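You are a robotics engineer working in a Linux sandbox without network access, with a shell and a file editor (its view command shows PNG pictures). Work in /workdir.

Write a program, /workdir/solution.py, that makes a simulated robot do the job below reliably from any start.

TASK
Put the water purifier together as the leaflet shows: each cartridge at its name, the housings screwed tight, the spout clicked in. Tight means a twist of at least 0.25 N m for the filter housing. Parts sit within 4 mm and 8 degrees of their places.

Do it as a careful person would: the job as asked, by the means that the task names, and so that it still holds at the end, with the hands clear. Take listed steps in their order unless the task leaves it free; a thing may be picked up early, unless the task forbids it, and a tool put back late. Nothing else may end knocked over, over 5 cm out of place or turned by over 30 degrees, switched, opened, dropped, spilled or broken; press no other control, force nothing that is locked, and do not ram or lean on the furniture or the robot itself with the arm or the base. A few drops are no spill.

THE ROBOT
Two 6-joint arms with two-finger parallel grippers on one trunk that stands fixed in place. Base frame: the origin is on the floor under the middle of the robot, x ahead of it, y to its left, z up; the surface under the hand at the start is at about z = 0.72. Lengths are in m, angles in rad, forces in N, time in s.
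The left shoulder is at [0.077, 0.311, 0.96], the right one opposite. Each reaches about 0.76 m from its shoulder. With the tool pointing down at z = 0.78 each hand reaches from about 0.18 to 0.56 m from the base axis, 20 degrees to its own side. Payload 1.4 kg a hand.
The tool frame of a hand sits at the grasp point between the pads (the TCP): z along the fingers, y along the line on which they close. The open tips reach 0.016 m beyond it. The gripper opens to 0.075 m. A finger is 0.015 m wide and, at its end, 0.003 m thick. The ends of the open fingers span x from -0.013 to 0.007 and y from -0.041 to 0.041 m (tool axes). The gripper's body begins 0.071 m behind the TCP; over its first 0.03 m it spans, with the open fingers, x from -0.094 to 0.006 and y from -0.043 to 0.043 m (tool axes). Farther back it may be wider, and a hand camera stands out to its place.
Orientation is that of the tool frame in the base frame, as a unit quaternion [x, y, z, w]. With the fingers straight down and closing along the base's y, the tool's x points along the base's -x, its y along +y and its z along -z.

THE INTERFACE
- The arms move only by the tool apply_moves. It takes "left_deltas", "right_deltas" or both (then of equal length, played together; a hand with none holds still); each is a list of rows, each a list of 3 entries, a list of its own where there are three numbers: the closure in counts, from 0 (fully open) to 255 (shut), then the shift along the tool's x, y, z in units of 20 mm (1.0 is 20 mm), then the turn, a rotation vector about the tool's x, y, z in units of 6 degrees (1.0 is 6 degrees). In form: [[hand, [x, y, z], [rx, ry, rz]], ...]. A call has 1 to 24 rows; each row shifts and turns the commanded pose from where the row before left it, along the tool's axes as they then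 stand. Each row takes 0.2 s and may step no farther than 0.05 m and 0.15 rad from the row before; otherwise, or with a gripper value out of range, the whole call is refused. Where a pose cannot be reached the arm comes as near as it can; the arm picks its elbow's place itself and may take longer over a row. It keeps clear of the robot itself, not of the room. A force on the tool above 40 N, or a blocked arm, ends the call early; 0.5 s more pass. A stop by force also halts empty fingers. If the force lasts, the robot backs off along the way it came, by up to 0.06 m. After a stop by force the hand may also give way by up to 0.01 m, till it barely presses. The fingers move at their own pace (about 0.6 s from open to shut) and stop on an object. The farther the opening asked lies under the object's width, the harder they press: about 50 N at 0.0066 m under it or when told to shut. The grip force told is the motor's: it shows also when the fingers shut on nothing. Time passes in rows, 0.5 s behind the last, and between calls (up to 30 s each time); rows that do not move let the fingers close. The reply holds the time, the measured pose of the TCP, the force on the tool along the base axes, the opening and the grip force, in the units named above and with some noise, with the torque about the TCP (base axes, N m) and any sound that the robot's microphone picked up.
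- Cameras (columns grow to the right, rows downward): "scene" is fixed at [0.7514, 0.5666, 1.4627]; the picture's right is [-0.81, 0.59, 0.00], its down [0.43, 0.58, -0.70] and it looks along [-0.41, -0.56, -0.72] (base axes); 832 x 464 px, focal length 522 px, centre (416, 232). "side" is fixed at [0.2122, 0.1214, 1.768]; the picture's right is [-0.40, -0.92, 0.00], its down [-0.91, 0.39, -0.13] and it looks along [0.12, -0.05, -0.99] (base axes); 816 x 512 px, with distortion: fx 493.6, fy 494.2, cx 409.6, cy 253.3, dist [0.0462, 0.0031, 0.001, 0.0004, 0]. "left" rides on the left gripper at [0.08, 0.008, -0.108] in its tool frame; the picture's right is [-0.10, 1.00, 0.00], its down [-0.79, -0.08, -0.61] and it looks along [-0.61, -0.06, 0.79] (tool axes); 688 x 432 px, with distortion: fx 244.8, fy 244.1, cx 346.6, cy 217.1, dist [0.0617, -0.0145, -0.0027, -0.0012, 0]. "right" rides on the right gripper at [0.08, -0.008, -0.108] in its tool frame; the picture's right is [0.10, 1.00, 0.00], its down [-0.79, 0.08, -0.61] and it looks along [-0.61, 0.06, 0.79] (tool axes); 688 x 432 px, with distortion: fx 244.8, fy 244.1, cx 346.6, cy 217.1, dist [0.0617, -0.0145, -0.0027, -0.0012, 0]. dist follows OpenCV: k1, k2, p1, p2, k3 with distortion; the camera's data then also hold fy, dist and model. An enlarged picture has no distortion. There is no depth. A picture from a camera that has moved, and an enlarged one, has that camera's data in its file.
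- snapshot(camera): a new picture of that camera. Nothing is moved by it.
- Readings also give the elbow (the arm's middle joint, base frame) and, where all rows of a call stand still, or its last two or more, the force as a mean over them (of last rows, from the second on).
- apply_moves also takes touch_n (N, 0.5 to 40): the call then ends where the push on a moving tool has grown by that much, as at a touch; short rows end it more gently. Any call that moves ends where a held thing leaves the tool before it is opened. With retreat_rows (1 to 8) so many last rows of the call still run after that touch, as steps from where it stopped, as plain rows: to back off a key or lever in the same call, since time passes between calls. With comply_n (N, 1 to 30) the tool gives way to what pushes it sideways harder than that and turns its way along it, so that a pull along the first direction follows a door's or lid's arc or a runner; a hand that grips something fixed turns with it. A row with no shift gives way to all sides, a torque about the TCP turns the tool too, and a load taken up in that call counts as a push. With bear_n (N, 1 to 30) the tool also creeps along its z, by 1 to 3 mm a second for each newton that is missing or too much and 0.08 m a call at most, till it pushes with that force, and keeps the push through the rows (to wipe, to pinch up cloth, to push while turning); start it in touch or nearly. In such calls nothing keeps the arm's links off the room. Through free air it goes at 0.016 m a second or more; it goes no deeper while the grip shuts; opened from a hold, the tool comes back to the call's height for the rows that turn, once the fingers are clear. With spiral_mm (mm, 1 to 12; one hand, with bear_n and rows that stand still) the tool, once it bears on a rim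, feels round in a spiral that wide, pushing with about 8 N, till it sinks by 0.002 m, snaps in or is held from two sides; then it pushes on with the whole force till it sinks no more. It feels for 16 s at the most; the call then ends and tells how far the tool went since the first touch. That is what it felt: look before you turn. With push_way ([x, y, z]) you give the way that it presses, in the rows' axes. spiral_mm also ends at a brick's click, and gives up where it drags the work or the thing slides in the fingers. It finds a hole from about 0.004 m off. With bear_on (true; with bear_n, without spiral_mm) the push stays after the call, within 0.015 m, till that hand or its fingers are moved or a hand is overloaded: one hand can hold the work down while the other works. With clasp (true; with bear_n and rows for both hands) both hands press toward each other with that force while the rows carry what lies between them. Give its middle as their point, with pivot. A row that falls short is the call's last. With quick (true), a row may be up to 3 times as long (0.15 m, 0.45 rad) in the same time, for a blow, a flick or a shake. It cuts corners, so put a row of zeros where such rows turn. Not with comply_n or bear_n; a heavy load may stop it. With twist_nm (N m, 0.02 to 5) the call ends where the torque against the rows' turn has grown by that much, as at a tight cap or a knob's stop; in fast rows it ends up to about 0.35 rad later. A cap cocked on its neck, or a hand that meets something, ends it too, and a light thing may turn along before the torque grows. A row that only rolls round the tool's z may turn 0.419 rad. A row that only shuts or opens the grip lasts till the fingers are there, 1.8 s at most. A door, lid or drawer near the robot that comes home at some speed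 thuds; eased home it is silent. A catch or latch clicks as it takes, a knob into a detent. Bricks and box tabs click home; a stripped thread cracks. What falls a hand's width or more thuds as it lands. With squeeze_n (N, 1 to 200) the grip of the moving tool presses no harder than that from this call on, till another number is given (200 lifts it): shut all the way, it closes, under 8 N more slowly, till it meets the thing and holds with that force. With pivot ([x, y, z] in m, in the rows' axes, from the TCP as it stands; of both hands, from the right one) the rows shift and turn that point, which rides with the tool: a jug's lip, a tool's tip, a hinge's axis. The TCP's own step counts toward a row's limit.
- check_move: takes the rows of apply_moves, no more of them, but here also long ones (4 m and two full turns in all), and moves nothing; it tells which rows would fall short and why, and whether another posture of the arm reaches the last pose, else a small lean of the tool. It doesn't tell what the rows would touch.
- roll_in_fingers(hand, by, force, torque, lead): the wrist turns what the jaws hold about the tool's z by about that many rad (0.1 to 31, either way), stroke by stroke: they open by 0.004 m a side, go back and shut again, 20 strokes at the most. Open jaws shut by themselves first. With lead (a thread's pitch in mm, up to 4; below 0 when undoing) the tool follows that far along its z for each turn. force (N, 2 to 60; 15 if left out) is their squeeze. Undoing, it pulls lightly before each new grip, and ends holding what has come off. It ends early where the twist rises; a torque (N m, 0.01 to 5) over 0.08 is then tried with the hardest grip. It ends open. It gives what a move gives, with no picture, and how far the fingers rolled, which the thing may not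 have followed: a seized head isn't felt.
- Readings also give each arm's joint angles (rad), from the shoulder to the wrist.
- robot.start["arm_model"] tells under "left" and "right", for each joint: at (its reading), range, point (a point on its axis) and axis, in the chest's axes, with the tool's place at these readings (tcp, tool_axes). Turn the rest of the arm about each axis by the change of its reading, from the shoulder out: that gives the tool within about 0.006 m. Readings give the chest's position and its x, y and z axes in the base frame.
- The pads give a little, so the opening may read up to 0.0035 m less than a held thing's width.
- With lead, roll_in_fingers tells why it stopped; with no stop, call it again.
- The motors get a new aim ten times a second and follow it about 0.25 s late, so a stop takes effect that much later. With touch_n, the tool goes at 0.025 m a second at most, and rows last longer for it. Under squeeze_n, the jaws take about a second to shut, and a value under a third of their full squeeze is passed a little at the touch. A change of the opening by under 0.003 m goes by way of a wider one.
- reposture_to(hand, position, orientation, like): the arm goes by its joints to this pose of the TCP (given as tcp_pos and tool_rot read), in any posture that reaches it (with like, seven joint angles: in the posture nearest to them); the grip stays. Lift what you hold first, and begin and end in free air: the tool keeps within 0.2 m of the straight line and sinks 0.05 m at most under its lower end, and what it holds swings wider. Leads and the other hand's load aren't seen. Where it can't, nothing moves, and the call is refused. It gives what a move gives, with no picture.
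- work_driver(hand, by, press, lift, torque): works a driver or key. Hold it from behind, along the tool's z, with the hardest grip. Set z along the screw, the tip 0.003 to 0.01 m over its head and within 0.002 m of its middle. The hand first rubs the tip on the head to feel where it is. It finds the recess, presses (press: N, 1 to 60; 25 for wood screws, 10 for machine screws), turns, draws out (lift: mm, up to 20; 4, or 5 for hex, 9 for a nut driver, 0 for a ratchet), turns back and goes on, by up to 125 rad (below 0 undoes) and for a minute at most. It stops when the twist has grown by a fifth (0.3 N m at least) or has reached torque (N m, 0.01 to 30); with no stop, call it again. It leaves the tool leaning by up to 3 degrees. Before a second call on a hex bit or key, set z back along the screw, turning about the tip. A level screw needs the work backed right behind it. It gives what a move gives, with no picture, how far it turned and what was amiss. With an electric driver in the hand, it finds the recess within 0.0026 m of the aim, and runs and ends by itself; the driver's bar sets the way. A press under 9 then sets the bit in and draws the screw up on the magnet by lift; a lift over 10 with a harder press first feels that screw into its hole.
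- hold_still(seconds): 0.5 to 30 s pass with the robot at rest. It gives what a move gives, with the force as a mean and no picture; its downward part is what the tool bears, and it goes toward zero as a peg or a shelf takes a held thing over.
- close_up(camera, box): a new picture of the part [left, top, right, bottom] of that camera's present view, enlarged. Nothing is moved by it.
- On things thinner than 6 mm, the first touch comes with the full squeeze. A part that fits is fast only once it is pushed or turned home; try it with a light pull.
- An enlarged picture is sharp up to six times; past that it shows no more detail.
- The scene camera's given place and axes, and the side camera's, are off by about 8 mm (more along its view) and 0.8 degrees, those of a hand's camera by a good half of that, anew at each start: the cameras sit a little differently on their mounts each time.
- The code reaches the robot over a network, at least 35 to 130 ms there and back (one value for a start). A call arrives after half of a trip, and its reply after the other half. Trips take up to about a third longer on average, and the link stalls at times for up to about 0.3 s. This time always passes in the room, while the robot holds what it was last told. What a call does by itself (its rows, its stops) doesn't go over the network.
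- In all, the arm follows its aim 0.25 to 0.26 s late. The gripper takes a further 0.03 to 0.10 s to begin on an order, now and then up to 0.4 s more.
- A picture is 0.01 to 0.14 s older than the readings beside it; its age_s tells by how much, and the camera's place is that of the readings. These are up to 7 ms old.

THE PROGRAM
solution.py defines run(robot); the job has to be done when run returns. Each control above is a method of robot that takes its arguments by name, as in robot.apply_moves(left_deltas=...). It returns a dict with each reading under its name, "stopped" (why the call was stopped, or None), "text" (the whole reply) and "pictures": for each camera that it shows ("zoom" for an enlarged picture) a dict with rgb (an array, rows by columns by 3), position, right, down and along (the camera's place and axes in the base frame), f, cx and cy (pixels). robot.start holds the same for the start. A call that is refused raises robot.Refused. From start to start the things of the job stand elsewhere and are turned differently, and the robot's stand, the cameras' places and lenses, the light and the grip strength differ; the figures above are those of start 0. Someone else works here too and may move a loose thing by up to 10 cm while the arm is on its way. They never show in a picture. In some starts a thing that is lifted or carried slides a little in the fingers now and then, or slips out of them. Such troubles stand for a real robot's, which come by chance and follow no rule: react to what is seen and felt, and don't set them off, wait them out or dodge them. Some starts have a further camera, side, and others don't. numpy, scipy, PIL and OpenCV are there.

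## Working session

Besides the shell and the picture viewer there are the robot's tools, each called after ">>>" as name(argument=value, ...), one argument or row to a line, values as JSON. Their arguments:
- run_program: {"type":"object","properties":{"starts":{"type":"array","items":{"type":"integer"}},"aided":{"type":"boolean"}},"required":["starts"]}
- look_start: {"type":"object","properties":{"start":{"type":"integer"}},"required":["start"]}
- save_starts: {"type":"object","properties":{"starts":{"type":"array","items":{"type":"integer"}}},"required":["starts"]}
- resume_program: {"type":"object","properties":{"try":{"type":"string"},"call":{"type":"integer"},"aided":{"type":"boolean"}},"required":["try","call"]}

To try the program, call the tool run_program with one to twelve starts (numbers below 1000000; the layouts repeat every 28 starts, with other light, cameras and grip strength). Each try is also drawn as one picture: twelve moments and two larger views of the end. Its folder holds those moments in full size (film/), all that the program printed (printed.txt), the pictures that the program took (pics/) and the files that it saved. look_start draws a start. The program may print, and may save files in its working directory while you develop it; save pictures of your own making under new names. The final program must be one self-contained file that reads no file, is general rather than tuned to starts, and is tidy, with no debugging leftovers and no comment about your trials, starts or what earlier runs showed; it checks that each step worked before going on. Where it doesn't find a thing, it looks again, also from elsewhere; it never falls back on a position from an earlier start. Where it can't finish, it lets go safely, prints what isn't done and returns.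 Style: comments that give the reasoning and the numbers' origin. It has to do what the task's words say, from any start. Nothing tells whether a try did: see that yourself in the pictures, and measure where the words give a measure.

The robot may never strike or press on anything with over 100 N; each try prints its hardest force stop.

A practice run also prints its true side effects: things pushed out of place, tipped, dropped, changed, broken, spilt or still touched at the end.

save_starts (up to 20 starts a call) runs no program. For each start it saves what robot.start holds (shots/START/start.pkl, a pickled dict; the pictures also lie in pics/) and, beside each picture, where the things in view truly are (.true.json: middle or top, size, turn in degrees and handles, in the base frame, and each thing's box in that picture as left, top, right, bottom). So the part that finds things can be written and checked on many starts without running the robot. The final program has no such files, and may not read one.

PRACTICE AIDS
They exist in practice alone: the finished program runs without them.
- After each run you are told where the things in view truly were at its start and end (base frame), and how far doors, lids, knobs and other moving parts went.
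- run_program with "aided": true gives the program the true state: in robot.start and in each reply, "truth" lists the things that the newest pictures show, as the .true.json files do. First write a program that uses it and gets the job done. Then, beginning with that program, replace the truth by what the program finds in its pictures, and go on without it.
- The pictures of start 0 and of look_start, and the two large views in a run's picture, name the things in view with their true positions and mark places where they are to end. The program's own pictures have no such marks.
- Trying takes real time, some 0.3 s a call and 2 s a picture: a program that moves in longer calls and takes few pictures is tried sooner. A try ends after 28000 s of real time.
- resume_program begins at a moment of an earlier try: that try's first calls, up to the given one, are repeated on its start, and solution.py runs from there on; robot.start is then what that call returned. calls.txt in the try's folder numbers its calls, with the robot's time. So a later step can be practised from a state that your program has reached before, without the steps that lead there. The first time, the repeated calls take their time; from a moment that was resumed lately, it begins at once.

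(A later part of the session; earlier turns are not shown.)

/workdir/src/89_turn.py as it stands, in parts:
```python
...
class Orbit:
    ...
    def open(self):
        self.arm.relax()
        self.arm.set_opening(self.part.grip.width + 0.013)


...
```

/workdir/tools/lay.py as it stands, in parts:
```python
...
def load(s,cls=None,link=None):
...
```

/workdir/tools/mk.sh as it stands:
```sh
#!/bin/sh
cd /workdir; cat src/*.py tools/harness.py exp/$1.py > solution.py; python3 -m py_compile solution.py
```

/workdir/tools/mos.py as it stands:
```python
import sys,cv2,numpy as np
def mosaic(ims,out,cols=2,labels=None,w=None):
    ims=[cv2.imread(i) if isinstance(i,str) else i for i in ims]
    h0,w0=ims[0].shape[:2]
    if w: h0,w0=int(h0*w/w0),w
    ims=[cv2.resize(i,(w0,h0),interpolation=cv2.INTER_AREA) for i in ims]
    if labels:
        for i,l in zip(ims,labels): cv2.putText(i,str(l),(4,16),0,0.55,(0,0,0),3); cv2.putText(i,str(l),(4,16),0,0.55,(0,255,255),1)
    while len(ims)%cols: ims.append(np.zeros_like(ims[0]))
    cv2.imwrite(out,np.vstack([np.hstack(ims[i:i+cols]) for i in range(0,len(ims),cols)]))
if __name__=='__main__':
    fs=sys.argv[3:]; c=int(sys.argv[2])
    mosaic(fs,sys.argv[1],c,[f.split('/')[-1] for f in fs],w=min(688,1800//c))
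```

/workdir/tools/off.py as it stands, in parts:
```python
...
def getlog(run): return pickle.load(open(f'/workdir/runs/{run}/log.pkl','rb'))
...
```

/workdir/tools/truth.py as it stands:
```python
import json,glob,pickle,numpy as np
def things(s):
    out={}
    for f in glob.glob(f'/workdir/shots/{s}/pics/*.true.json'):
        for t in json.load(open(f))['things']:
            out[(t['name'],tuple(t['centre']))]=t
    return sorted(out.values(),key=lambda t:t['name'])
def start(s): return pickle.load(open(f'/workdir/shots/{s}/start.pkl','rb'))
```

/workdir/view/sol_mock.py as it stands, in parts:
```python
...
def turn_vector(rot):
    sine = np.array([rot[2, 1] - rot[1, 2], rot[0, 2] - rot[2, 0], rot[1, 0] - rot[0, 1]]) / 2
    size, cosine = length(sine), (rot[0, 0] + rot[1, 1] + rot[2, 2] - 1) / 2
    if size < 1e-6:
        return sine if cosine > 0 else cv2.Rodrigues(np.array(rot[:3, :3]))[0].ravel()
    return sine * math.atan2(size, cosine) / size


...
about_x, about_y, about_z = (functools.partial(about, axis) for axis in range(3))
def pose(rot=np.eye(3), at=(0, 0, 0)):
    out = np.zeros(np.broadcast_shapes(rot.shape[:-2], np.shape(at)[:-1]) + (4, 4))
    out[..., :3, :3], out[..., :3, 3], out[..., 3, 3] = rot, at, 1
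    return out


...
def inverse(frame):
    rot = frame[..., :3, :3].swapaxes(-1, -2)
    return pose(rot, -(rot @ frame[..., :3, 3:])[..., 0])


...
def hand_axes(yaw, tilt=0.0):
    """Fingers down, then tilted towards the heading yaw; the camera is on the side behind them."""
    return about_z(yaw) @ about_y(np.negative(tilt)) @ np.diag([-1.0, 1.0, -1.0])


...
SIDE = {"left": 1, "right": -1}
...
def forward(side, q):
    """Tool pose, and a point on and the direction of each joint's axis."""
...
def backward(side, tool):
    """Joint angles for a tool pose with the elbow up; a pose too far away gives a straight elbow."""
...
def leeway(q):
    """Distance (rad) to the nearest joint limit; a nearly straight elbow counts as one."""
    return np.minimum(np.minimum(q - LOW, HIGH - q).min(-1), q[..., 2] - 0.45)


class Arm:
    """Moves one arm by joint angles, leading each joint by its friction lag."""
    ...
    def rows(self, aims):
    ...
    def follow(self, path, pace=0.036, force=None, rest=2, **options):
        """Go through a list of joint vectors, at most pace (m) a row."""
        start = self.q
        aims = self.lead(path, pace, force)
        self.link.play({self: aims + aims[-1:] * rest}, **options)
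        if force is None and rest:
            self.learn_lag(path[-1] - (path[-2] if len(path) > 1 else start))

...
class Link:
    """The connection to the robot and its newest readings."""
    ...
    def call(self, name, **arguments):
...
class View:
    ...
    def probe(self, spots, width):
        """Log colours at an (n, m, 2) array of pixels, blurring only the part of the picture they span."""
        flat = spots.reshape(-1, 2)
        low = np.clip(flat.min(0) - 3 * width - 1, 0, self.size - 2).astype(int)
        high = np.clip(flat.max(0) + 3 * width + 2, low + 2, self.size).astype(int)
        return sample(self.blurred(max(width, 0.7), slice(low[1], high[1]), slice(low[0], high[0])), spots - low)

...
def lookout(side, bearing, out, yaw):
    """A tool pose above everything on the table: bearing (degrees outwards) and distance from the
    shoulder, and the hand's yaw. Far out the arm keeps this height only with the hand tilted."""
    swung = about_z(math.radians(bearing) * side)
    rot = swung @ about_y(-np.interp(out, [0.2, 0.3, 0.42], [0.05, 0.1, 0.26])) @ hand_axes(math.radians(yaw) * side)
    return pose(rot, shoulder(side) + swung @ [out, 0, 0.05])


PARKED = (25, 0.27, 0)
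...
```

```bash
cd /workdir; cat src/40_map.py; cat tools/mock.py; ls runs | tail -30; ls exp
```

```text
# ---------------------------------------------------------------- self-calibration
# The hands truly lie some degrees from where the motors say. That is explained to about 0.7 mm by
# these unknowns of each arm, which are fitted together with the poses of all that is seen.

OFFSETS, SAG, MOUNT, CAMERA = slice(0, 6), slice(6, 12), slice(12, 18), slice(18, 24)
ERROR_SPREAD = np.array([0.04] * 6                              # zero points of the joints
                        + [1e-6, 0.003, 0.003, 0.01, 0.01, 1e-6]  # sag of the gears, rad per N m
                        + [0.01] * 3 + [0.007] * 3               # pose of the shoulder
                        + [0.006] * 3 + [0.005] * 3)             # pose of the camera on the hand
# What is left differs from picture to picture: play in the joints (rad).
PLAY = np.array([0.0015, 0.0015, 0.0015, 0.002, 0.002, 0.002])


def gravity_torque(side, q):
    """From rough link masses (kg); the fitted sag makes up for their error."""
    tool, origins, axes = forward(side, q)
    centres = np.concatenate([(origins[..., 1:5, :] + origins[..., 2:6, :]) / 2, carry(tool, [[-0.04, 0, -0.11]])], -2)
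    masses = np.array([1.2, 1.0, 0.45, 0.4, 0.6]) * (np.arange(1, 6) >= np.arange(6)[:, None])
    levers = masses @ centres - masses.sum(1)[:, None] * origins
    return (cross(levers, -9.81 * Z) * axes).sum(-1)


def lever_effect(lever):
    """How a step about one point (turn, shift) shows as a step about a point that far from it."""
    effect = np.eye(6)
    effect[3:, :3] = cross(lever, np.eye(3))
    return effect


def both(rot):
    return np.kron(np.eye(2), rot)


class Landmark:
    """A thing for as long as it stays put. spread: of its first guess, turn and shift in the room."""

    def __init__(self, guess, spread):
        self.pose, self.guess, self.root = guess, guess, np.linalg.cholesky(np.linalg.inv(spread)).T
        self.spread = spread


class Map:
    """Errors of the arms and poses of the things, by least squares over all sightings."""

    def __init__(self):
        self.errors = {side: np.zeros(24) for side in SIDE.values()}
        self.spread = {side: np.diag(ERROR_SPREAD ** 2) for side in SIDE.values()}
        self.play = {side: np.zeros(6) for side in SIDE.values()}
        self.views, self.fingers, self.cameras = [], {}, {}

    def mount(self, side):
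        step = self.errors[side][MOUNT]
        return nudged(pose(at=shoulder(side)), step) @ pose(at=-shoulder(side))

    def true_joints(self, side, q, play):
        errors = self.errors[side]
        return q + errors[OFFSETS] + errors[SAG] * gravity_torque(side, q) + play

    def tool(self, side, q, play=None):
        """True pose of the tool at these readings; the newest picture tells the joints' play."""
        play = self.play[side] if play is None else play
        return self.mount(side) @ forward(side, self.true_joints(side, q, play))[0]

    def joints(self, side, tool):
        """The readings at which the tool truly has this pose."""
        true = backward(side, inverse(self.mount(side)) @ tool)
        rough = true - self.errors[side][OFFSETS]
        return rough + true - self.true_joints(side, rough, self.play[side])

    def on_hand(self, view):
        """Pose of the view's camera in the tool frame."""
        return nudged(view.mount, self.errors[view.arm.side][CAMERA])

    def camera(self, view):
        if view not in self.cameras:
            self.cameras[view] = self.tool(view.arm.side, view.q, view.play) @ self.on_hand(view)
        return self.cameras[view]

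    def camera_effect(self, view, play):
        """The camera's pose, and its step (about its own place) for each error and for play."""
        side = view.arm.side
        mount, on_hand = self.mount(side), self.on_hand(view)
        true = self.true_joints(side, view.q, play)
        tool = forward(side, true)[0]
        camera = mount @ tool @ on_hand
        joints = both(mount[:3, :3]) @ jacobian(side, true, (tool @ on_hand)[:3, 3])
        effect = np.hstack([joints, joints * gravity_torque(side, view.q),
                            lever_effect(camera[:3, 3] - carry(mount, shoulder(side))), both((mount @ tool)[:3, :3])])
        return camera, effect, joints * PLAY

    def expect(self, view, at, spread):
        """Pose and covariance in the view's camera frame of what has this pose in the room."""
        camera, effect, play = self.camera_effect(view, view.play)
        own = play @ play.T
        if not view.sightings:
            own = own + effect @ self.spread[view.arm.side] @ effect.T
        lever, into = lever_effect(at[:3, 3] - camera[:3, 3]), both(camera[:3, :3].T)
        return inverse(camera) @ at, into @ (lever @ own @ lever.T + spread) @ into.T

    def add(self, view, landmark, sighting):
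        if view not in self.views:
            self.views.append(view)
        view.sightings.append((landmark, sighting))

    def equations(self, view, columns, width):
        """Misfits of a view's sightings, their slopes, and the slopes for the view's own play."""
        camera, effect, play = self.camera_effect(view, view.play)
        back, into, first = inverse(camera), both(camera[:3, :3].T), columns[view.arm.side]
        blocks = []
        for landmark, sighting in view.sightings:
            misfit = sighting.misfit(back @ landmark.pose)
            direct = sighting.root @ into
            moved = -direct @ lever_effect(landmark.pose[:3, 3] - camera[:3, 3])
            slopes = np.zeros((6, width))
            slopes[:, first:first + 24] = moved @ effect
            slopes[:, columns[landmark]:columns[landmark] + 6] = direct
            blocks.append(np.column_stack([misfit - moved @ play @ (view.play / PLAY), moved @ play, slopes]))
        block = np.vstack(blocks)
        return block[:, 0], block[:, 1:7], block[:, 7:]

    def solve(self, rounds=1):
        landmarks = list(dict.fromkeys(mark for view in self.views for mark, _ in view.sightings))
        columns = {1: 0, -1: 24, **{mark: 48 + 6 * k for k, mark in enumerate(landmarks)}}
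        width = 48 + 6 * len(landmarks)
        for _ in range(rounds):
            known, pull = np.zeros((width, width)), np.zeros(width)
            priors = [(columns[side], np.diag(1 / ERROR_SPREAD), errors / ERROR_SPREAD)
                      for side, errors in self.errors.items()]
            priors += [(columns[mark], mark.root, mark.root @ difference(mark.pose, mark.guess)) for mark in landmarks]
            for side, (view, sighting) in self.fingers.items():
                on_hand = self.on_hand(view)
                slopes = -sighting.root @ both(on_hand[:3, :3].T) @ lever_effect(-on_hand[:3, 3])
                priors.append((columns[side] + CAMERA.start, slopes, sighting.misfit(inverse(on_hand))))
            for first, slopes, misfit in priors:
                span = slice(first, first + slopes.shape[1])
                known[span, span] += slopes.T @ slopes
                pull[span] += slopes.T @ misfit
            blocks = []
            for view in self.views:
                misfit, play, slopes = self.equations(view, columns, width)
                used = np.flatnonzero(slopes.any(0))
                blocks.append((misfit, play, slopes[:, used], used, np.ones(len(misfit))))
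            # Reweighting keeps a false fit, or a thing that was moved meanwhile, from bending the rest.
            for _ in range(3):
                total, push, gains = known.copy(), pull.copy(), []
                for misfit, play, slopes, used, weights in blocks:
                    gain = np.linalg.solve(play.T * weights @ play + np.eye(6), play.T * weights)
                    firm = np.diag(weights) - (weights[:, None] * play) @ gain
                    total[np.ix_(used, used)] += slopes.T @ firm @ slopes
                    push[used] += slopes.T @ firm @ misfit
                    gains.append(gain)
                step = -np.linalg.solve(total, push)
                for view, gain, (misfit, play, slopes, used, weights) in zip(self.views, gains, blocks):
                    left = misfit + slopes @ step[used]
                    slack = -gain @ left
                    view.play = slack * PLAY
                    view.misfits = np.linalg.norm((left + play @ slack).reshape(-1, 6), axis=1)
                    weights[:] = np.repeat(1 / (1 + (view.misfits / 5) ** 2), 6)
            for side in self.errors:
                self.errors[side] += step[columns[side]:columns[side] + 24]
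            for mark in landmarks:
                mark.pose = nudged(mark.pose, step[columns[mark]:columns[mark] + 6])
        # Only errors relative to what was seen matter, so hold the best known landmark fixed.
        most = max(landmarks, key=lambda mark: total[columns[mark] + 3, columns[mark] + 3])
        total[np.arange(6) + columns[most], np.arange(6) + columns[most]] *= 100
        spread = np.linalg.inv(total)
        for side in self.errors:
            self.spread[side] = spread[columns[side]:columns[side] + 24, columns[side]:columns[side] + 24]
        for mark in landmarks:
            mark.spread = spread[columns[mark]:columns[mark] + 6, columns[mark]:columns[mark] + 6]
        for view in self.views:
            self.play[view.arm.side] = view.play
        self.cameras.clear()


exec(open('/workdir/tools/lay.py').read())
import traceback
VERB='-v' in sys.argv
_n=note
LOGS=[]
def note(*a,**k):
    t=' '.join(map(_fmt,a)); LOGS.append(t)
    if VERB: print(t)
class MLink(Link):
    def __init__(s):
        st=dict(pickle.load(open('/workdir/shots/0/start.pkl','rb'))); super().__init__(types.SimpleNamespace(start=st,log=[])); s.rows=0; s.calls=0; s.turned=0; s.pics=0; s.J=None; s.low=(1,'')
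    def put(s,arm,q):
        s.readings[arm.name+'_joint angles']=np.insert(q,2,0); s.readings[arm.name+'_tcp_pos']=forward(arm.side,q)[0][:3,3]
    def play(s,aims,**o):
        n=max(map(len,aims.values())); s.rows+=n; s.calls+=1+(n-1)//24; s.readings['time_s']=s.rows*.2+s.calls*.7+s.pics*.5
        for arm,own in aims.items():
            q=q0=arm.q; arm.rows(own)
            for a in own:
                lag=FRICTION_LAG*(1.5 if o.get('quick') else 1); q=np.clip(q,a-lag,a+lag)
            arm.aim=own[-1]; s.put(arm,q)
            if 'twist_nm' in o: s.turned-=difference(forward(arm.side,q)[0],forward(arm.side,q0)[0])[2]
            s.readings[arm.name+'_torque']=[0,0,.6 if s.turned>19 and arm.closure==255 else .1]
            s.readings[arm.name+'_opening']=s.width-.001 if arm.closure==255 else .075*(1-arm.closure/255)
            s.heard+='snap'
class V:
    def forget(s): pass
class MJob(Job):
    def survey(s):
        for a in s.arms: s.link.put(a,s.chart.joints(a.side,lookout(a.side,*PARKED))); a.aim=a.q
    def picture(s,arm,points=None): s.link.pics+=1; return V()
    def look(s,arm,points,things): s.link.pics+=1; return things
    def observe_held(s,v,p): return True
    def find_base(s,v): return True
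    def inspect(s,arm,part): s.link.pics+=1; return True
    def close_on(s,arm,part,sq): s.link.width=part.grip.width; super().close_on(arm,part,sq)
    def find_at(s,part,seat,arm=None): s.link.pics+=1; part.mark=resting(part.shape,s.base.mark.pose@seat,.001)
    def tighten(s,seat): s.link.turned=0; super().tighten(seat)
for s in [int(a) for a in sys.argv[1:] if a[0]!='-'] or LAYS:
    L=MLink(); J=load(s,MJob,L); t0=time.process_time(); LOGS.clear()
    try: J.work()
    except Exception: traceback.print_exc()
    print(s,'cpu %.0f time %.0f rows %d calls %d pics %d'%(time.process_time()-t0,L.readings['time_s'],L.rows,L.calls,L.pics),flush=True)
    if not VERB:
        for t in LOGS:
            if t.startswith(('ORBIT','SWIVEL')): print('   ',t)
020_start0
021_start0
021_start11
021_start6
021_start8
022_start6
023_start0
023_start11
023_start6
023_start7
024_start0
024_start11
024_start6
024_start7
025_start29
025_start30
025_start31
025_start32
025_start34
025_start35
025_start36
025_start37
025_start38
025_start39
025_start40
025_start41
026_start0
026_start11
026_start5
026_start6
common.py
e1.py
e2.py
e3.py
e4.py
e5.py
full.py
g5.py
g6.py
g7.py
lib0.py
lib1.py
p1.py
p2.py
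p3.py
p4.py
p5.py
p6.py
p7.py
s1.py
s2.py
```

```bash
cd /workdir; cat src/50_find.py; cat exp/g5.py exp/g6.py exp/g7.py | head -80
```

```text
# ---------------------------------------------------------------- finding things

def spread_of(turns, shifts):
    return np.diag(np.concatenate([np.ones(3) * turns, np.ones(3) * shifts]) ** 2)


class Grid:
    """The part of the table that the arms can reach, as a raster with x down the rows."""

    def __init__(self, pitch):
        self.pitch = pitch
        self.x, self.y = np.meshgrid(np.arange(0.16, 0.82, pitch), np.arange(-0.72, 0.72, pitch), indexing="ij")

    def warp(self, view, camera, image, height):
        """The picture as it would lie on a level plane, and where that plane is in view."""
        points = carry(inverse(camera), np.stack([self.x, self.y, np.full_like(self.x, height)], -1))
        pixels = view.pixels(points)
        return sample(image, pixels), view.shows(pixels) & (points[..., 2] > 0.05)

    def box(self, half_length, half_width, yaw, reach):
        ticks = np.arange(-math.ceil(reach / self.pitch), math.ceil(reach / self.pitch) + 1) * self.pitch
        x, y = np.meshgrid(ticks, ticks, indexing="ij")
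        along, across = x * math.cos(yaw) + y * math.sin(yaw), y * math.cos(yaw) - x * math.sin(yaw)
        return ((abs(along) <= half_length) & (abs(across) <= half_width)).astype(np.float32)

    def peaks(self, scores, count, apart):
        """Best (score, layer, x, y) of a stack of score maps."""
        best, layer = scores.max(0), scores.argmax(0)
        # Near the border a part of the pattern lies off the grid.
        best[(abs(self.y) > 0.67) | (self.x < 0.18)] = -9
        for _ in range(count):
            at = np.unravel_index(best.argmax(), best.shape)
            yield float(best[at]), layer[at], self.x[at], self.y[at]
            best[np.hypot(self.x - self.x[at], self.y - self.y[at]) < apart] = -9


def wood_colour(view, camera):
    """The table top fills most of the middle of the work space."""
    grid = Grid(0.012)
    colours, seen = grid.warp(view, camera, view.rgb, TABLE)
    seen &= (abs(grid.x - 0.4) < 0.2) & (abs(grid.y) < 0.5)
    colours = LOG[colours[seen] if seen.sum() > 50 else view.rgb[~view.hidden]]
    # Boards, shadows and parts are darker than the wood; of the rest the base is the bluer part.
    colours = colours[colours[:, 0] >= np.percentile(colours[:, 0], 45)]
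    tint = colours[:, 2] - colours[:, 0]
    return np.median(colours[tint <= np.percentile(tint, 60)], 0)


def search_base(view, camera, fitted=()):
    """Find the base with the camera's pose known only to some degrees: a white oblong on wood,
    confirmed by the edges of its necks and labels. Returns a sighting or None."""
    def screens(at):
        return [screen for part in fitted for screen in part.shape.screens(at @ part.seat)]

    grid = Grid(0.008)
    colours, seen = grid.warp(view, camera, view.blurred(2) - wood_colour(view, camera), TABLE + BASE.top)
    white = np.minimum((colours[..., 2] - colours[..., 0] - 0.1) / 0.08, (colours[..., 1] + 0.3) / 0.15)
    white = (np.clip(white, -1, 1) * seen).astype(np.float32)
    yaws, scores = np.arange(0, math.pi, math.pi / 18), []
    for yaw in yaws:
        inside = grid.box(0.135, 0.05, yaw, 0.19)
        around = grid.box(0.175, 0.09, yaw, 0.19) - grid.box(0.15, 0.065, yaw, 0.19)
        kernel = inside / inside.sum() - around / around.sum()
        scores.append(cv2.filter2D(white, -1, kernel, borderType=cv2.BORDER_CONSTANT))
    back = inverse(camera)
    for score, layer, x, y in grid.peaks(np.array(scores), 3, 0.06):
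        if score < (0.3 if fitted else 0.5):
            break
        tried = []
        for twist, scale in itertools.product(np.add.outer([0, math.pi], [-0.11, 0, 0.11]).ravel(), (0.94, 1, 1.06)):
            at = back @ upright(x, y, TABLE, yaws[layer] + twist)
            tried.append(view.slide(BASE, shifted(at, at[:3, 3] * (scale - 1)), 0.035, screens(at), 14))
        fits = [view.fit(BASE, at, spread_of(0.08, 0.03), screens(at), (12, 9, 7, 5, 4, 2.5, 2))
                for at, _ in sorted(tried, key=lambda one: -one[1])[:3]]
        fits = [fit for fit in fits if fit and fit.support > 0.82 and fit.count > 90]
        if fits:
            return max(fits, key=lambda fit: fit.count)
    return None


def soft(value, start, end):
    return np.clip((value - start) / (end - start), 0, 1)


def colour_classes(view, camera):
    """How much each pixel of the halved picture looks like each kind of thing (0 to 255), from its
    log colour against the wood's. "clear" tells which pixels count at all."""
    def halved(image):
        return cv2.resize(image, None, fx=0.5, fy=0.5, interpolation=cv2.INTER_AREA)

    image = view.blurred(0.7)
    red, green, blue = cv2.split(halved(image) - wood_colour(view, camera))
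    cold, tint = blue - red, green - (red + blue) / 2
    verdant = soft(tint, 0.12, 0.25) * soft(cold, -0.1, 0.15)
    # Chrome has no colour of its own, but an upright tube of it is streaked from top to bottom.
    slope_x, slope_y = (cv2.Sobel(image[..., 1], -1, *order) / 8 for order in ((1, 0), (0, 1)))
    x, y = np.meshgrid(*(np.float32(np.arange(size) - centre) / view.f for size, centre in zip(view.size, view.centre)))
    up = camera[2, :3].tolist()
    up_x, up_y = up[0] - x * up[2], up[1] - y * up[2]
    streaks = (abs(slope_x * up_y - slope_y * up_x) - 2.5 * abs(slope_x * up_x + slope_y * up_y)) / (np.hypot(up_x, up_y) + 1e-6)
    classes = {
        "red": cv2.dilate(soft(tint, -0.1, -0.2) * soft(cold, -0.1, -0.3), np.ones((2, 2), np.uint8)),
        "yellow": soft(tint, 0.08, 0.18) * soft(cold, -0.3, -0.55),
        "green": verdant,
        "black": soft(green, -0.75, -1.1) * soft(cold, -0.15, 0) * soft(cold, 0.85, 0.6) * (1 - verdant),
        "blue": soft(cold, 0.25, 0.45) * soft(green, -0.1, -0.35) * (1 - verdant),
        "white": soft(cold, 0.04, 0.14) * soft(cold, 0.7, 0.5) * soft(green, -0.9, -0.6) * soft(abs(tint), 0.15, 0.1),
        "chrome": soft(halved(cv2.GaussianBlur(np.clip(streaks, -0.03, 0.12), (0, 0), 2.5)), 0.003, 0.03),
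        "ink": soft(halved(cv2.dilate(np.hypot(slope_x, slope_y), np.ones((5, 5), np.uint8))), 0.03, 0.08),
        "wood": soft(abs(tint), 0.14, 0.08) * soft(cold, 0.3, 0.15) * soft(cold, -0.45, -0.3) * soft(green, -0.8, -0.6),
        "clear": 1}
    # Sight lines that hardly fall pass over the whole table and tell nothing.
    clear = halved(np.float32((x * up[0] + y * up[1] + up[2] < -0.2) & ~view.hidden))
    return {name: np.uint8(255 * share * clear) for name, share in classes.items()}


class Votes:
    """For each point over the table, the share of the views in which it has a colour. Only where
    a thing of that colour truly is do all views agree."""

    def __init__(self, views, cameras):
        self.grid, self.levels, self.views = Grid(0.004), {}, []
        for view, camera in zip(views, cameras):
            view.classes = view.classes or colour_classes(view, camera)
            lens = np.array([[view.f, 0, view.centre[0] - 0.5], [0, view.f, view.centre[1] - 0.5], [0, 0, 2]])
            self.views.append((lens @ inverse(camera)[:3], view.classes))

    def total(self, colour, height):
        grid = self.grid
        plane = np.array([[0, grid.pitch, grid.x[0, 0]], [grid.pitch, 0, grid.y[0, 0]], [0, 0, height], [0, 0, 1]])
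        total = np.zeros(grid.x.shape, np.uint16)
        for projection, classes in self.views:
            total += cv2.warpPerspective(classes[colour], projection @ plane, grid.x.shape[::-1],
                                         flags=cv2.INTER_LINEAR | cv2.WARP_INVERSE_MAP)
        return total

    def level(self, colour, height):
        """A point that is in few views starts with most of a view against it."""
        height = round(height / 0.004) * 0.004
        if ("clear", height) not in self.levels:
            self.levels["clear", height] = self.total("clear", height) + np.float32(200)
        if (colour, height) not in self.levels:
            self.levels = {key: level for key, level in self.levels.items() if key[0] in ("clear", colour)}
            self.levels[colour, height] = self.total(colour, height) / self.levels["clear", height]
        return self.levels[colour, height]

    def mean(self, colour, points):
        """Mean vote of a set of points, for each place on the grid that their x and y count from."""
        total = np.zeros(self.grid.x.shape, np.float32)
        for x, y, z in points:
            source, target = zip(*[(slice(max(by, 0), size + min(by, 0)), slice(max(-by, 0), size + min(-by, 0)))
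                                   for by, size in zip((round(x / self.grid.pitch), round(y / self.grid.pitch)), total.shape)])
            total[target] += self.level(colour, z)[source]
        return total / len(points)

    def candidates(self, shape, colour, stances, count):
        """The best (score, pose) of a part: its colour inside it and none just outside."""
        inside, outside = shape.probes()
        scores = [self.mean(colour, carry(at, inside)) - 0.7 * self.mean(colour, [
            point for point in carry(at, outside) if point[2] > TABLE - 0.003]) for at in stances]
        peaks = self.grid.peaks(np.array(scores), count, shape.radius + 0.008)
        return [(score, shifted(stances[layer], [x, y, 0])) for score, layer, x, y in peaks]

    def bare_table(self):
        """For each place on the grid, the distance to the nearest thing that is not bare table top."""
        bare = (self.level("wood", TABLE) > 0.4) & (self.level("ink", TABLE) < 0.3)
        bare = cv2.medianBlur(np.pad(bare, 1).astype(np.uint8), 3)
        return cv2.distanceTransform(bare, cv2.DIST_L2, 5)[1:-1, 1:-1] * self.grid.pitch
def run(robot):
    robot=Rec(robot)
    try:
        link=Link(robot); A={n:Arm(link,n) for n in SIDE}; T=robot.start['truth']
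        def get(n,f=lambda t:True): return np.array([t for t in T if n in t['name'] and f(t)][0]['centre'])
        def view(h,c,yaw,tilt,d,w,off=-.30):
            a=A[h]; R=hand_axes(heading(c-shoulder(a.side))+math.radians(yaw),math.radians(tilt))
            p=c-R@unit([off,0,1])*d-R@[.08,0,-.108]; q=backward(a.side,pose(R,p))
            if not within_limits(q): print('no',h,c,yaw,tilt,p); return
            a.follow([q],rest=2); v=unit([off,0,1]); 
            cm=np.array([[.1*-a.side,.995,0],[-.787,-.077*a.side,-.612],[-.61,-.06*a.side,.79]])@v; u=np.array([346.6,217.1])+245*cm[:2]/cm[2]
            u=np.maximum(u,[w/2,w*.314]); link.call('close_up',camera=h,box=[int(x) for x in(u[0]-w/2,u[1]-w*.314,u[0]+w/2,u[1]+w*.314)]); print(robot.log[-1]['n'],h,p)
        def go(h,p,tilt=10): a=A[h]; a.follow([backward(a.side,pose(hand_axes(heading(np.array(p)-shoulder(a.side)),math.radians(tilt)),p))])
        go('left',[.28,.2,1.0]); go('right',[.27,-.22,1.02])
        pl=get('plug',lambda t:t['tilt']>20); ca=get('mineral')
        view('left',pl,0,0,.2,130); view('left',pl,50,10,.2,130); view('left',pl,-20,25,.22,130)
        view('left',ca,0,0,.24,200); view('left',ca,60,10,.24,200); view('left',ca,20,25,.26,200)
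        go('left',[.28,.3,1.0])
        b=get('base'); so=b+about_z(math.radians(-93))@[.121,.032,.025]
        view('right',so,0,0,.22,130); view('right',so,40,25,.25,130); view('right',so,70,5,.22,130)
        go('right',[.27,-.22,1.03]); sp=get('spout')
        go('right',[.2,-.35,1.05],30)
        view('right',sp,0,25,.38,330,-.4); view('right',sp+Z*.03,-50,25,.33,330,-.4); view('right',sp+Z*.03,-85,25,.33,330,-.4); view('right',sp+Z*.03,60,25,.33,330,-.4)
    finally: robot.save()
def run(robot):
    robot=Rec(robot)
    try:
        link=Link(robot); A={n:Arm(link,n) for n in SIDE}; T=robot.start['truth']
        def get(n,f=lambda t:True):
            c=[t for t in T if n in t['name'] and f(t)]
            return np.array(c[0]['centre']) if c else None
        def view(h,c,yaw,tilt,d,w,off=-.30):
            a=A[h]; R=hand_axes(heading(c-shoulder(a.side))+math.radians(yaw),math.radians(tilt))
            p=c-R@unit([off,0,1])*d-R@[.08,0,-.108]; q=backward(a.side,pose(R,p))
            if not within_limits(q): print('no',h,c,yaw,tilt,p); return
            try: a.follow([q],rest=2)
            except Stopped as e: print('stopped',e); return
            v=unit([off,0,1]); 
            cm=np.array([[.1*-a.side,.995,0],[-.787,-.077*a.side,-.612],[-.61,-.06*a.side,.79]])@v; u=np.array([346.6,217.1])+245*cm[:2]/cm[2]
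            u=np.maximum(u,[w/2,w*.314]); link.call('close_up',camera=h,box=[int(x) for x in(u[0]-w/2,u[1]-w*.314,u[0]+w/2,u[1]+w*.314)]); print(robot.log[-1]['n'],h,p)
        def go(h,p,tilt=10): a=A[h]; a.follow([backward(a.side,pose(hand_axes(heading(np.array(p)-shoulder(a.side)),math.radians(tilt)),p))])
        go('left',[.28,.3,1.0]); go('right',[.27,-.22,1.02])
        pl=get('plug',lambda t:t['tilt']>20); ca=get('cartridge',lambda t:t['tilt']>20); ho=get('filter',lambda t:t['tilt']>20)
        if pl is not None:
            view('left',pl,0,10,.2,130); view('left',pl,60,10,.2,130); view('left',pl,-60,10,.2,130); view('left',pl,-20,40,.22,130)
            go('left',[.28,.3,1.0])
            view('right',ho,0,5,.30,260); view('right',ho,70,5,.3,260); view('right',ho,-70,5,.3,260)
            go('right',[.27,-.22,1.03])
            b=get('base'); so=b+about_z(math.radians(-91))@[.121,.032,.025]
            view('right',so,0,0,.22,130); view('right',so,40,25,.25,130); view('right',so,70,5,.22,130)
        else:
            view('left',ca,0,0,.22,200); view('left',ca,80,0,.22,200); view('left',ca,-80,0,.22,200); view('left',ca,0,20,.26,200)
            go('left',[.28,.3,1.0])
            sp=get('spout'); go('right',[.2,-.35,1.05],30)
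            view('right',sp,0,25,.38,330,-.4); view('right',sp+Z*.03,-50,25,.33,330,-.4); view('right',sp+Z*.03,-85,25,.33,330,-.4); view('right',sp+Z*.03,60,25,.33,330,-.4);view('right',sp+Z*.03,90,15,.33,330,-.4)
            out=[]
            for h in ('left',):
              a=A[h]
              for yaw,tilt in((0,0),(0,25),(-60,0),(-60,25),(-90,0),(-90,30),(60,0),(-130,0)):
                for z in (.735,.80,.87,.95,1.02):
                  for y in (.0,.1,.2,.3):
                    goals=[pose(hand_axes(math.radians(yaw),math.radians(tilt)),[x,y,z]) for x in np.arange(.34,.1,-.015)]
                    here=forward(a.side,a.aim)[0]; rows=[]
                    for g in goals:
                        st=inverse(here)@g; rows.append([0,(st[:3,3]/.02).tolist(),(turn_vector(st)/math.radians(6)).tolist()]); here=g
                    try: r=link.call('check_move',left_deltas=rows)['text']
                    except robot.Refused as e: r='REF '+str(e)
                    out.append((yaw,tilt,z,y,r))
            _pk.dump(out,open('probe.pkl','wb'))
    finally: robot.save()
def run(robot):
    link=Link(robot); a=Arm(link,'left'); rng=np.random.default_rng(0); out=[]
    a.follow([backward(1,pose(hand_axes(0,.1),[.33,.25,.98]))])
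    while len(out)<500:
        yaw,tilt,z,y=rng.uniform(-2.4,1.6),rng.uniform(-.9,1.1),rng.uniform(.73,.95),rng.uniform(0,.42)
        R=hand_axes(yaw,tilt); xs=np.arange(24)*-.0095+.335+rng.uniform(0,.0095)
        goals=[pose(R,[x,y,z]) for x in xs]; ok=[within_limits(backward(1,g),.02) for g in goals]
        if sum(ok[:16])<16: continue
        here=forward(1,a.aim)[0]; rows=[]
        for g in goals:
```

```bash
cd /workdir; cat exp/g7.py; ls runs/*/probe*.pkl; grep -h "TROUBLE\|STOPPED" runs/026_*/notes.txt | grep -v twist | cut -c1-220 | sed 's/^[0-9]* //' | sort | uniq -c | sort -rn | head -30
```

```text
def run(robot):
    link=Link(robot); a=Arm(link,'left'); rng=np.random.default_rng(0); out=[]
    a.follow([backward(1,pose(hand_axes(0,.1),[.33,.25,.98]))])
    while len(out)<500:
        yaw,tilt,z,y=rng.uniform(-2.4,1.6),rng.uniform(-.9,1.1),rng.uniform(.73,.95),rng.uniform(0,.42)
        R=hand_axes(yaw,tilt); xs=np.arange(24)*-.0095+.335+rng.uniform(0,.0095)
        goals=[pose(R,[x,y,z]) for x in xs]; ok=[within_limits(backward(1,g),.02) for g in goals]
        if sum(ok[:16])<16: continue
        here=forward(1,a.aim)[0]; rows=[]
        for g in goals:
            st=inverse(here)@g; rows.append([0,(st[:3,3]/.02).tolist(),(turn_vector(st)/math.radians(6)).tolist()]); here=g
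        try: r=link.call('check_move',left_deltas=rows)['text']
        except robot.Refused as e: r='REF '+str(e)
        out.append((yaw,tilt,z,y,xs,r))
    _pk.dump(out,open('probe.pkl','wb'))
runs/013_start1/probe.pkl
runs/014_start0/probe.pkl
     12 STOPPED apply_moves stopped in row 5 (left hand): the torque grew by the amount asked; the commanded pose is now the measured one
      8 TROUBLE a pose was out of reach
      7 STOPPED apply_moves stopped in row 6 (left hand): the torque grew by the amount asked; the commanded pose is now the measured one
      7 STOPPED apply_moves stopped in row 4 (left hand): the torque grew by the amount asked; the commanded pose is now the measured one
      6 TROUBLE a place is out of reach
      3 TROUBLE the fingers missed the end plug
      3 TROUBLE the base is not where it should be
      2 TROUBLE the spout does not get to its place
      2 STOPPED apply_moves stopped in row 9 (left hand): the torque grew by the amount asked; the commanded pose is now the measured one
      2 STOPPED apply_moves stopped in row 8 (left hand): the torque grew by the amount asked; the commanded pose is now the measured one
      2 STOPPED apply_moves stopped in row 7 (left hand): the torque grew by the amount asked; the commanded pose is now the measured one
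      1 TROUBLE the housing does not get to its place
      1 TROUBLE the housing does not come to rest over its place
      1 TROUBLE the fingers missed the seal ring
      1 TROUBLE the end plug is not where it was
      1 TROUBLE the end plug is not to be seen
      1 TROUBLE the end plug does not come to rest over its place
      1 STOPPED apply_moves stopped in row 20 (right hand): the torque grew by the amount asked; the commanded pose is now the measured one
      1 STOPPED apply_moves stopped in row 15 (left hand): the torque grew by the amount asked; the commanded pose is now the measured one
      1 STOPPED apply_moves stopped in row 13 (left hand): the torque grew by the amount asked; the commanded pose is now the measured one
      1 STOPPED apply_moves stopped in row 12 (left hand): the torque grew by the amount asked; the commanded pose is now the measured one
      1 STOPPED apply_moves stopped in row 10 (left hand): the torque grew by the amount asked; the commanded pose is now the measured one
```

```bash
cd /workdir; export OMP_NUM_THREADS=1; cat > tools/a1.py <<'E'
exec(open('/workdir/tools/off.py').read())
for run in ('026_start0','026_start11','026_start5','026_start6'):
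    L=getlog(run)
    for l in L:
        if l and 'res' in l and 'out of reach' in l['res'].get('text',''):
            t=l['res']['text']; 
            print(run,l['n'],list(l['args']),len(list(l['args'].values())[0])); print('   ',[x for x in t.split('\n') if 'reach' in x][0][:420])
            for h in SIDE: print('   ',h,np.array(l['res'][h+'_tcp_pos']).round(3).tolist(),l['res'][h+'_joint angles'])
P=pickle.load(open('runs/014_start0/probe.pkl','rb'))
for p in P[:6]: print(p[:4],p[5][:500])
E
python3 tools/a1.py | cut -c1-520
```

```text
026_start0 351 ['right_deltas'] 24
    right hand out of reach, approached as far as the arm can: row 21 (row 21: the arm would meet the robot's body; short by 0.005 m and 0.0 rad)
    left [0.302, 0.416, 1.013] [-0.447, 0.079, 0.0, 1.602, 1.374, 1.571, -0.003]
    right [0.212, 0.116, 0.852] [1.213, 0.681, 0.0, 1.408, 0.813, 1.532, -0.07]
026_start0 374 ['right_deltas'] 24
    right hand out of reach, approached as far as the arm can: row 22 (row 22: the arm would meet the robot's body; short by 0.005 m and 0.0 rad)
    left [0.302, 0.416, 1.012] [-0.445, 0.082, 0.0, 1.599, 1.375, 1.571, -0.007]
    right [0.212, 0.115, 0.855] [1.216, 0.667, 0.0, 1.421, 0.808, 1.529, -0.124]
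026_start0 432 ['right_deltas'] 24
    right hand out of reach, approached as far as the arm can: row 21 (row 21: the arm would meet the robot's body; short by 0.01 m and 0.0 rad)
    left [0.301, 0.416, 1.012] [-0.447, 0.077, 0.0, 1.606, 1.374, 1.573, -0.002]
    right [0.21, 0.117, 0.857] [1.22, 0.667, 0.0, 1.412, 0.813, 1.539, -0.052]
026_start11 273 ['right_deltas'] 9
    right hand out of reach, approached as far as the arm can: row 7 (row 7: the arm would meet the robot's body; short by 0.004 m and 0.0 rad)
    left [0.305, 0.411, 1.012] [-0.424, 0.101, 0.0, 1.581, 1.391, 1.585, 0.038]
    right [0.218, 0.121, 0.793] [1.114, 0.881, 0.0, 1.318, 1.042, 1.066, -1.895]
026_start11 347 ['right_deltas'] 24
    right hand out of reach, approached as far as the arm can: row 24 (row 24: the arm would meet the robot's body; short by 0.02 m and 0.0 rad)
    left [0.3, 0.415, 1.012] [-0.435, 0.072, 0.0, 1.614, 1.367, 1.59, 0.0]
    right [0.209, 0.105, 0.869] [1.124, 0.464, 0.0, 1.728, 0.595, 1.122, -0.909]
026_start11 423 ['right_deltas'] 10
    right hand out of reach, approached as far as the arm can: row 8 (row 8: the arm would meet the robot's body; short by 0.004 m and 0.0 rad)
    left [0.299, 0.415, 1.01] [-0.44, 0.07, 0.0, 1.621, 1.368, 1.587, -0.002]
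    right [0.216, 0.121, 0.797] [1.115, 0.838, 0.0, 1.381, 0.962, 1.045, -1.765]
026_start11 507 ['right_deltas'] 5
    right hand out of reach, approached as far as the arm can: row 3 (row 3: the arm would meet the robot's body; short by 0.005 m and 0.0 rad)
    left [0.298, 0.414, 1.011] [-0.438, 0.07, 0.0, 1.62, 1.372, 1.587, 0.0]
    right [0.218, 0.121, 0.795] [1.112, 0.82, 0.0, 1.421, 0.908, 1.051, -1.719]
026_start11 558 ['right_deltas'] 8
    right hand out of reach, approached as far as the arm can: row 1 (row 1: the arm would meet the robot's body; short by 0.007 m and 0.035 rad)
    left [0.3, 0.414, 1.011] [-0.436, 0.075, 0.0, 1.613, 1.372, 1.578, -0.002]
    right [0.217, 0.124, 0.794] [1.119, 0.881, 0.0, 1.314, 1.033, 1.061, -1.869]
(0.1478467492858173, -0.3604265724722594, 0.7390141752659628, 0.006941606921982219) left hand would fall short: row 21, 22, 23, 24 (row 21: the arm would meet the robot's body; short by 0.008 m and 0.0 rad; no clear posture reaches the last pose from here; it does with the tool turned by [-0.07, 0.524, 0.0] rad about the base axes)
(1.251022309110887, 0.3132715515343597, 0.8904892434164796, 0.22832249641547758) left hand would fall short: row 20, 21, 22, 23, 24 (row 20: the arm would meet the robot's body; short by 0.011 m and 0.0 rad; no clear posture reaches the last pose from here)
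(0.8634142164861287, -0.8945229996597038, 0.9186289408492652, 0.01410594162829503) every row is in reach
(-1.6973775175897639, 0.8263578446997731, 0.8491214684548002, 0.1258789940257016) left hand would fall short: row 16, 17, 18, 19, 20, 21, 22, 23, 24 (row 16: the arm would meet the robot's body; short by 0.013 m and 0.0 rad; no clear posture reaches the last pose from here)
(-2.286721315418148, -0.6514334470008721, 0.8775373712325987, 0.271819594861185) left hand would fall short: row 14, 15, 16, 17, 18, 19, 20, 21, 22, 23, 24 (row 14: the arm would meet the robot's body; short by 0.006 m and 0.0 rad; no clear posture reaches the last pose from here)
(0.3537869222837604, -0.12215715204179245, 0.7597212311049304, 0.3030251028815143) left hand would fall short: row 18, 19, 20, 21, 22, 23, 24 (row 18: the arm would meet the robot's body; short by 0.007 m and 0.0 rad; no clear posture reaches the last pose from here)
```

```bash
cd /workdir; ls runs/026_start0/ | head -20; ls runs/026_start0/film; python3 tools/mos.py view/a.png 2 start0/pics/000_scene.png start0/pics/000_side.png
```

```text
calls.txt
film
film.png
fit_0018.jpg
fit_0020.jpg
fit_0023.jpg
fit_0030.jpg
fit_0036.jpg
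fit_0042.jpg
fit_0045.jpg
fit_0047.jpg
fit_0055.jpg
fit_0061.jpg
fit_0068.jpg
fit_0070.jpg
fit_0073.jpg
fit_0075.jpg
fit_0083.jpg
fit_0091.jpg
fit_0099.jpg
00_0s.png
01_55s.png
02_87s.png
03_115s.png
04_144s.png
05_188s.png
06_252s.png
07_316s.png
08_395s.png
09_517s.png
10_686s.png
11_802s.png
```

View /workdir/view/a.png

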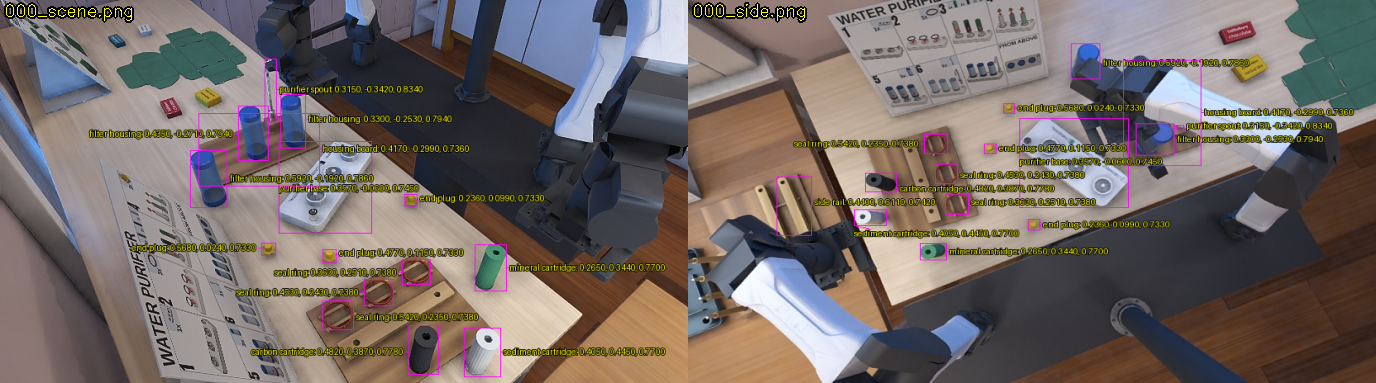

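```bash
cd /workdir; cat > exp/g8.py <<'E'
def run(robot):
    link=Link(robot); rng=np.random.default_rng(1); out=[]
    for h,n in (('left',450),('right',150)):
        a=Arm(link,h); sd=a.side
        a.follow([backward(sd,pose(hand_axes(0,.1),[.33,.25*sd,1.0]))]); k=0
        while k<n:
            yaw,tilt,z,y=rng.uniform(-3.1,1.),rng.uniform(-.9,1.3),rng.uniform(.73,1.05),rng.uniform(-.22,.08)
            R=hand_axes(yaw*sd,tilt)@about_x(rng.normal(0,.15)); xs=np.arange(24)*-.008+.32+rng.uniform(0,.008)
            goals=np.array([pose(R,[x,y*sd,z]) for x in xs]); ok=leeway(backward(sd,goals))>0.02
            if not ok[:18].all(): continue
            here=forward(sd,a.aim)[0]; rows=[]
            for g in goals:
                st=inverse(here)@g; rows.append([0,(st[:3,3]/.02).tolist(),(turn_vector(st)/math.radians(6)).tolist()]); here=g
            try: r=link.call('check_move',**{h+'_deltas':rows})['text']
            except Trouble as e: r='REF '+str(e)
            out.append((sd,goals,r)); k+=1
        a.follow([backward(sd,lookout(sd,*PARKED))])
    _pk.dump(out,open('probe.pkl','wb'))
E
tools/mk.sh g8
```

```text
(no output)
```

>>> run_program(
  starts=[0],
  aided=true,
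)

```text
start 0: the program ran to its end; ended at 50 s after 604 calls; force stops 0; side effects: none; picture: runs/027_start0/film.png
truly, at the start (base frame, m): purifier base middle [0.357, -0.06, 0.745], turned 26.0 degrees; seal ring middle [0.363, 0.251, 0.738], turned -95.0 degrees; sediment cartridge middle [0.405, 0.445, 0.77], turned -48.0 degrees; end plug middle [0.236, 0.099, 0.733], turned -8.0 degrees; seal ring middle [0.453, 0.243, 0.738], turned -95.0 degrees; carbon cartridge middle [0.482, 0.387, 0.778], turned -22.0 degrees; end plug middle [0.568, 0.024, 0.733], turned -44.0 degrees; seal ring middle [0.542, 0.235, 0.738], turned -95.0 degrees; mineral cartridge middle [0.265, 0.344, 0.77], turned -43.0 degrees; end plug middle [0.477, 0.115, 0.733], turned -111.0 degrees; filter housing middle [0.33, -0.253, 0.794], turned -94.0 degrees; filter housing middle [0.435, -0.271, 0.794], turned -74.0 degrees; filter housing middle [0.592, -0.192, 0.786], turned -177.0 degrees; purifier spout middle [0.315, -0.342, 0.834], turned -94.0 degrees; housing board middle [0.417, -0.299, 0.736], turned -94.0 degrees; side rail middle [0.44, 0.611, 0.742], turned 0.0 degrees
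truly, at the end (base frame, m): purifier base middle [0.357, -0.06, 0.745], turned 26.0 degrees; seal ring middle [0.363, 0.251, 0.738], turned -95.0 degrees; sediment cartridge middle [0.405, 0.445, 0.77], turned -48.0 degrees; end plug middle [0.236, 0.099, 0.733], turned -8.0 degrees; seal ring middle [0.453, 0.243, 0.738], turned -95.0 degrees; carbon cartridge middle [0.482, 0.387, 0.778], turned -22.0 degrees; end plug middle [0.568, 0.024, 0.733], turned -44.0 degrees; seal ring middle [0.542, 0.235, 0.738], turned -95.0 degrees; mineral cartridge middle [0.265, 0.344, 0.77], turned -43.0 degrees; end plug middle [0.477, 0.115, 0.733], turned -111.0 degrees; filter housing middle [0.33, -0.253, 0.794], turned -94.0 degrees; filter housing middle [0.435, -0.271, 0.794], turned -74.0 degrees; filter housing middle [0.592, -0.192, 0.786], turned -177.0 degrees; purifier spout middle [0.315, -0.342, 0.834], turned -94.0 degrees; housing board middle [0.417, -0.299, 0.736], turned -94.0 degrees; cartridge board middle [0.458, 0.307, 0.731], turned -95.0 degrees
```

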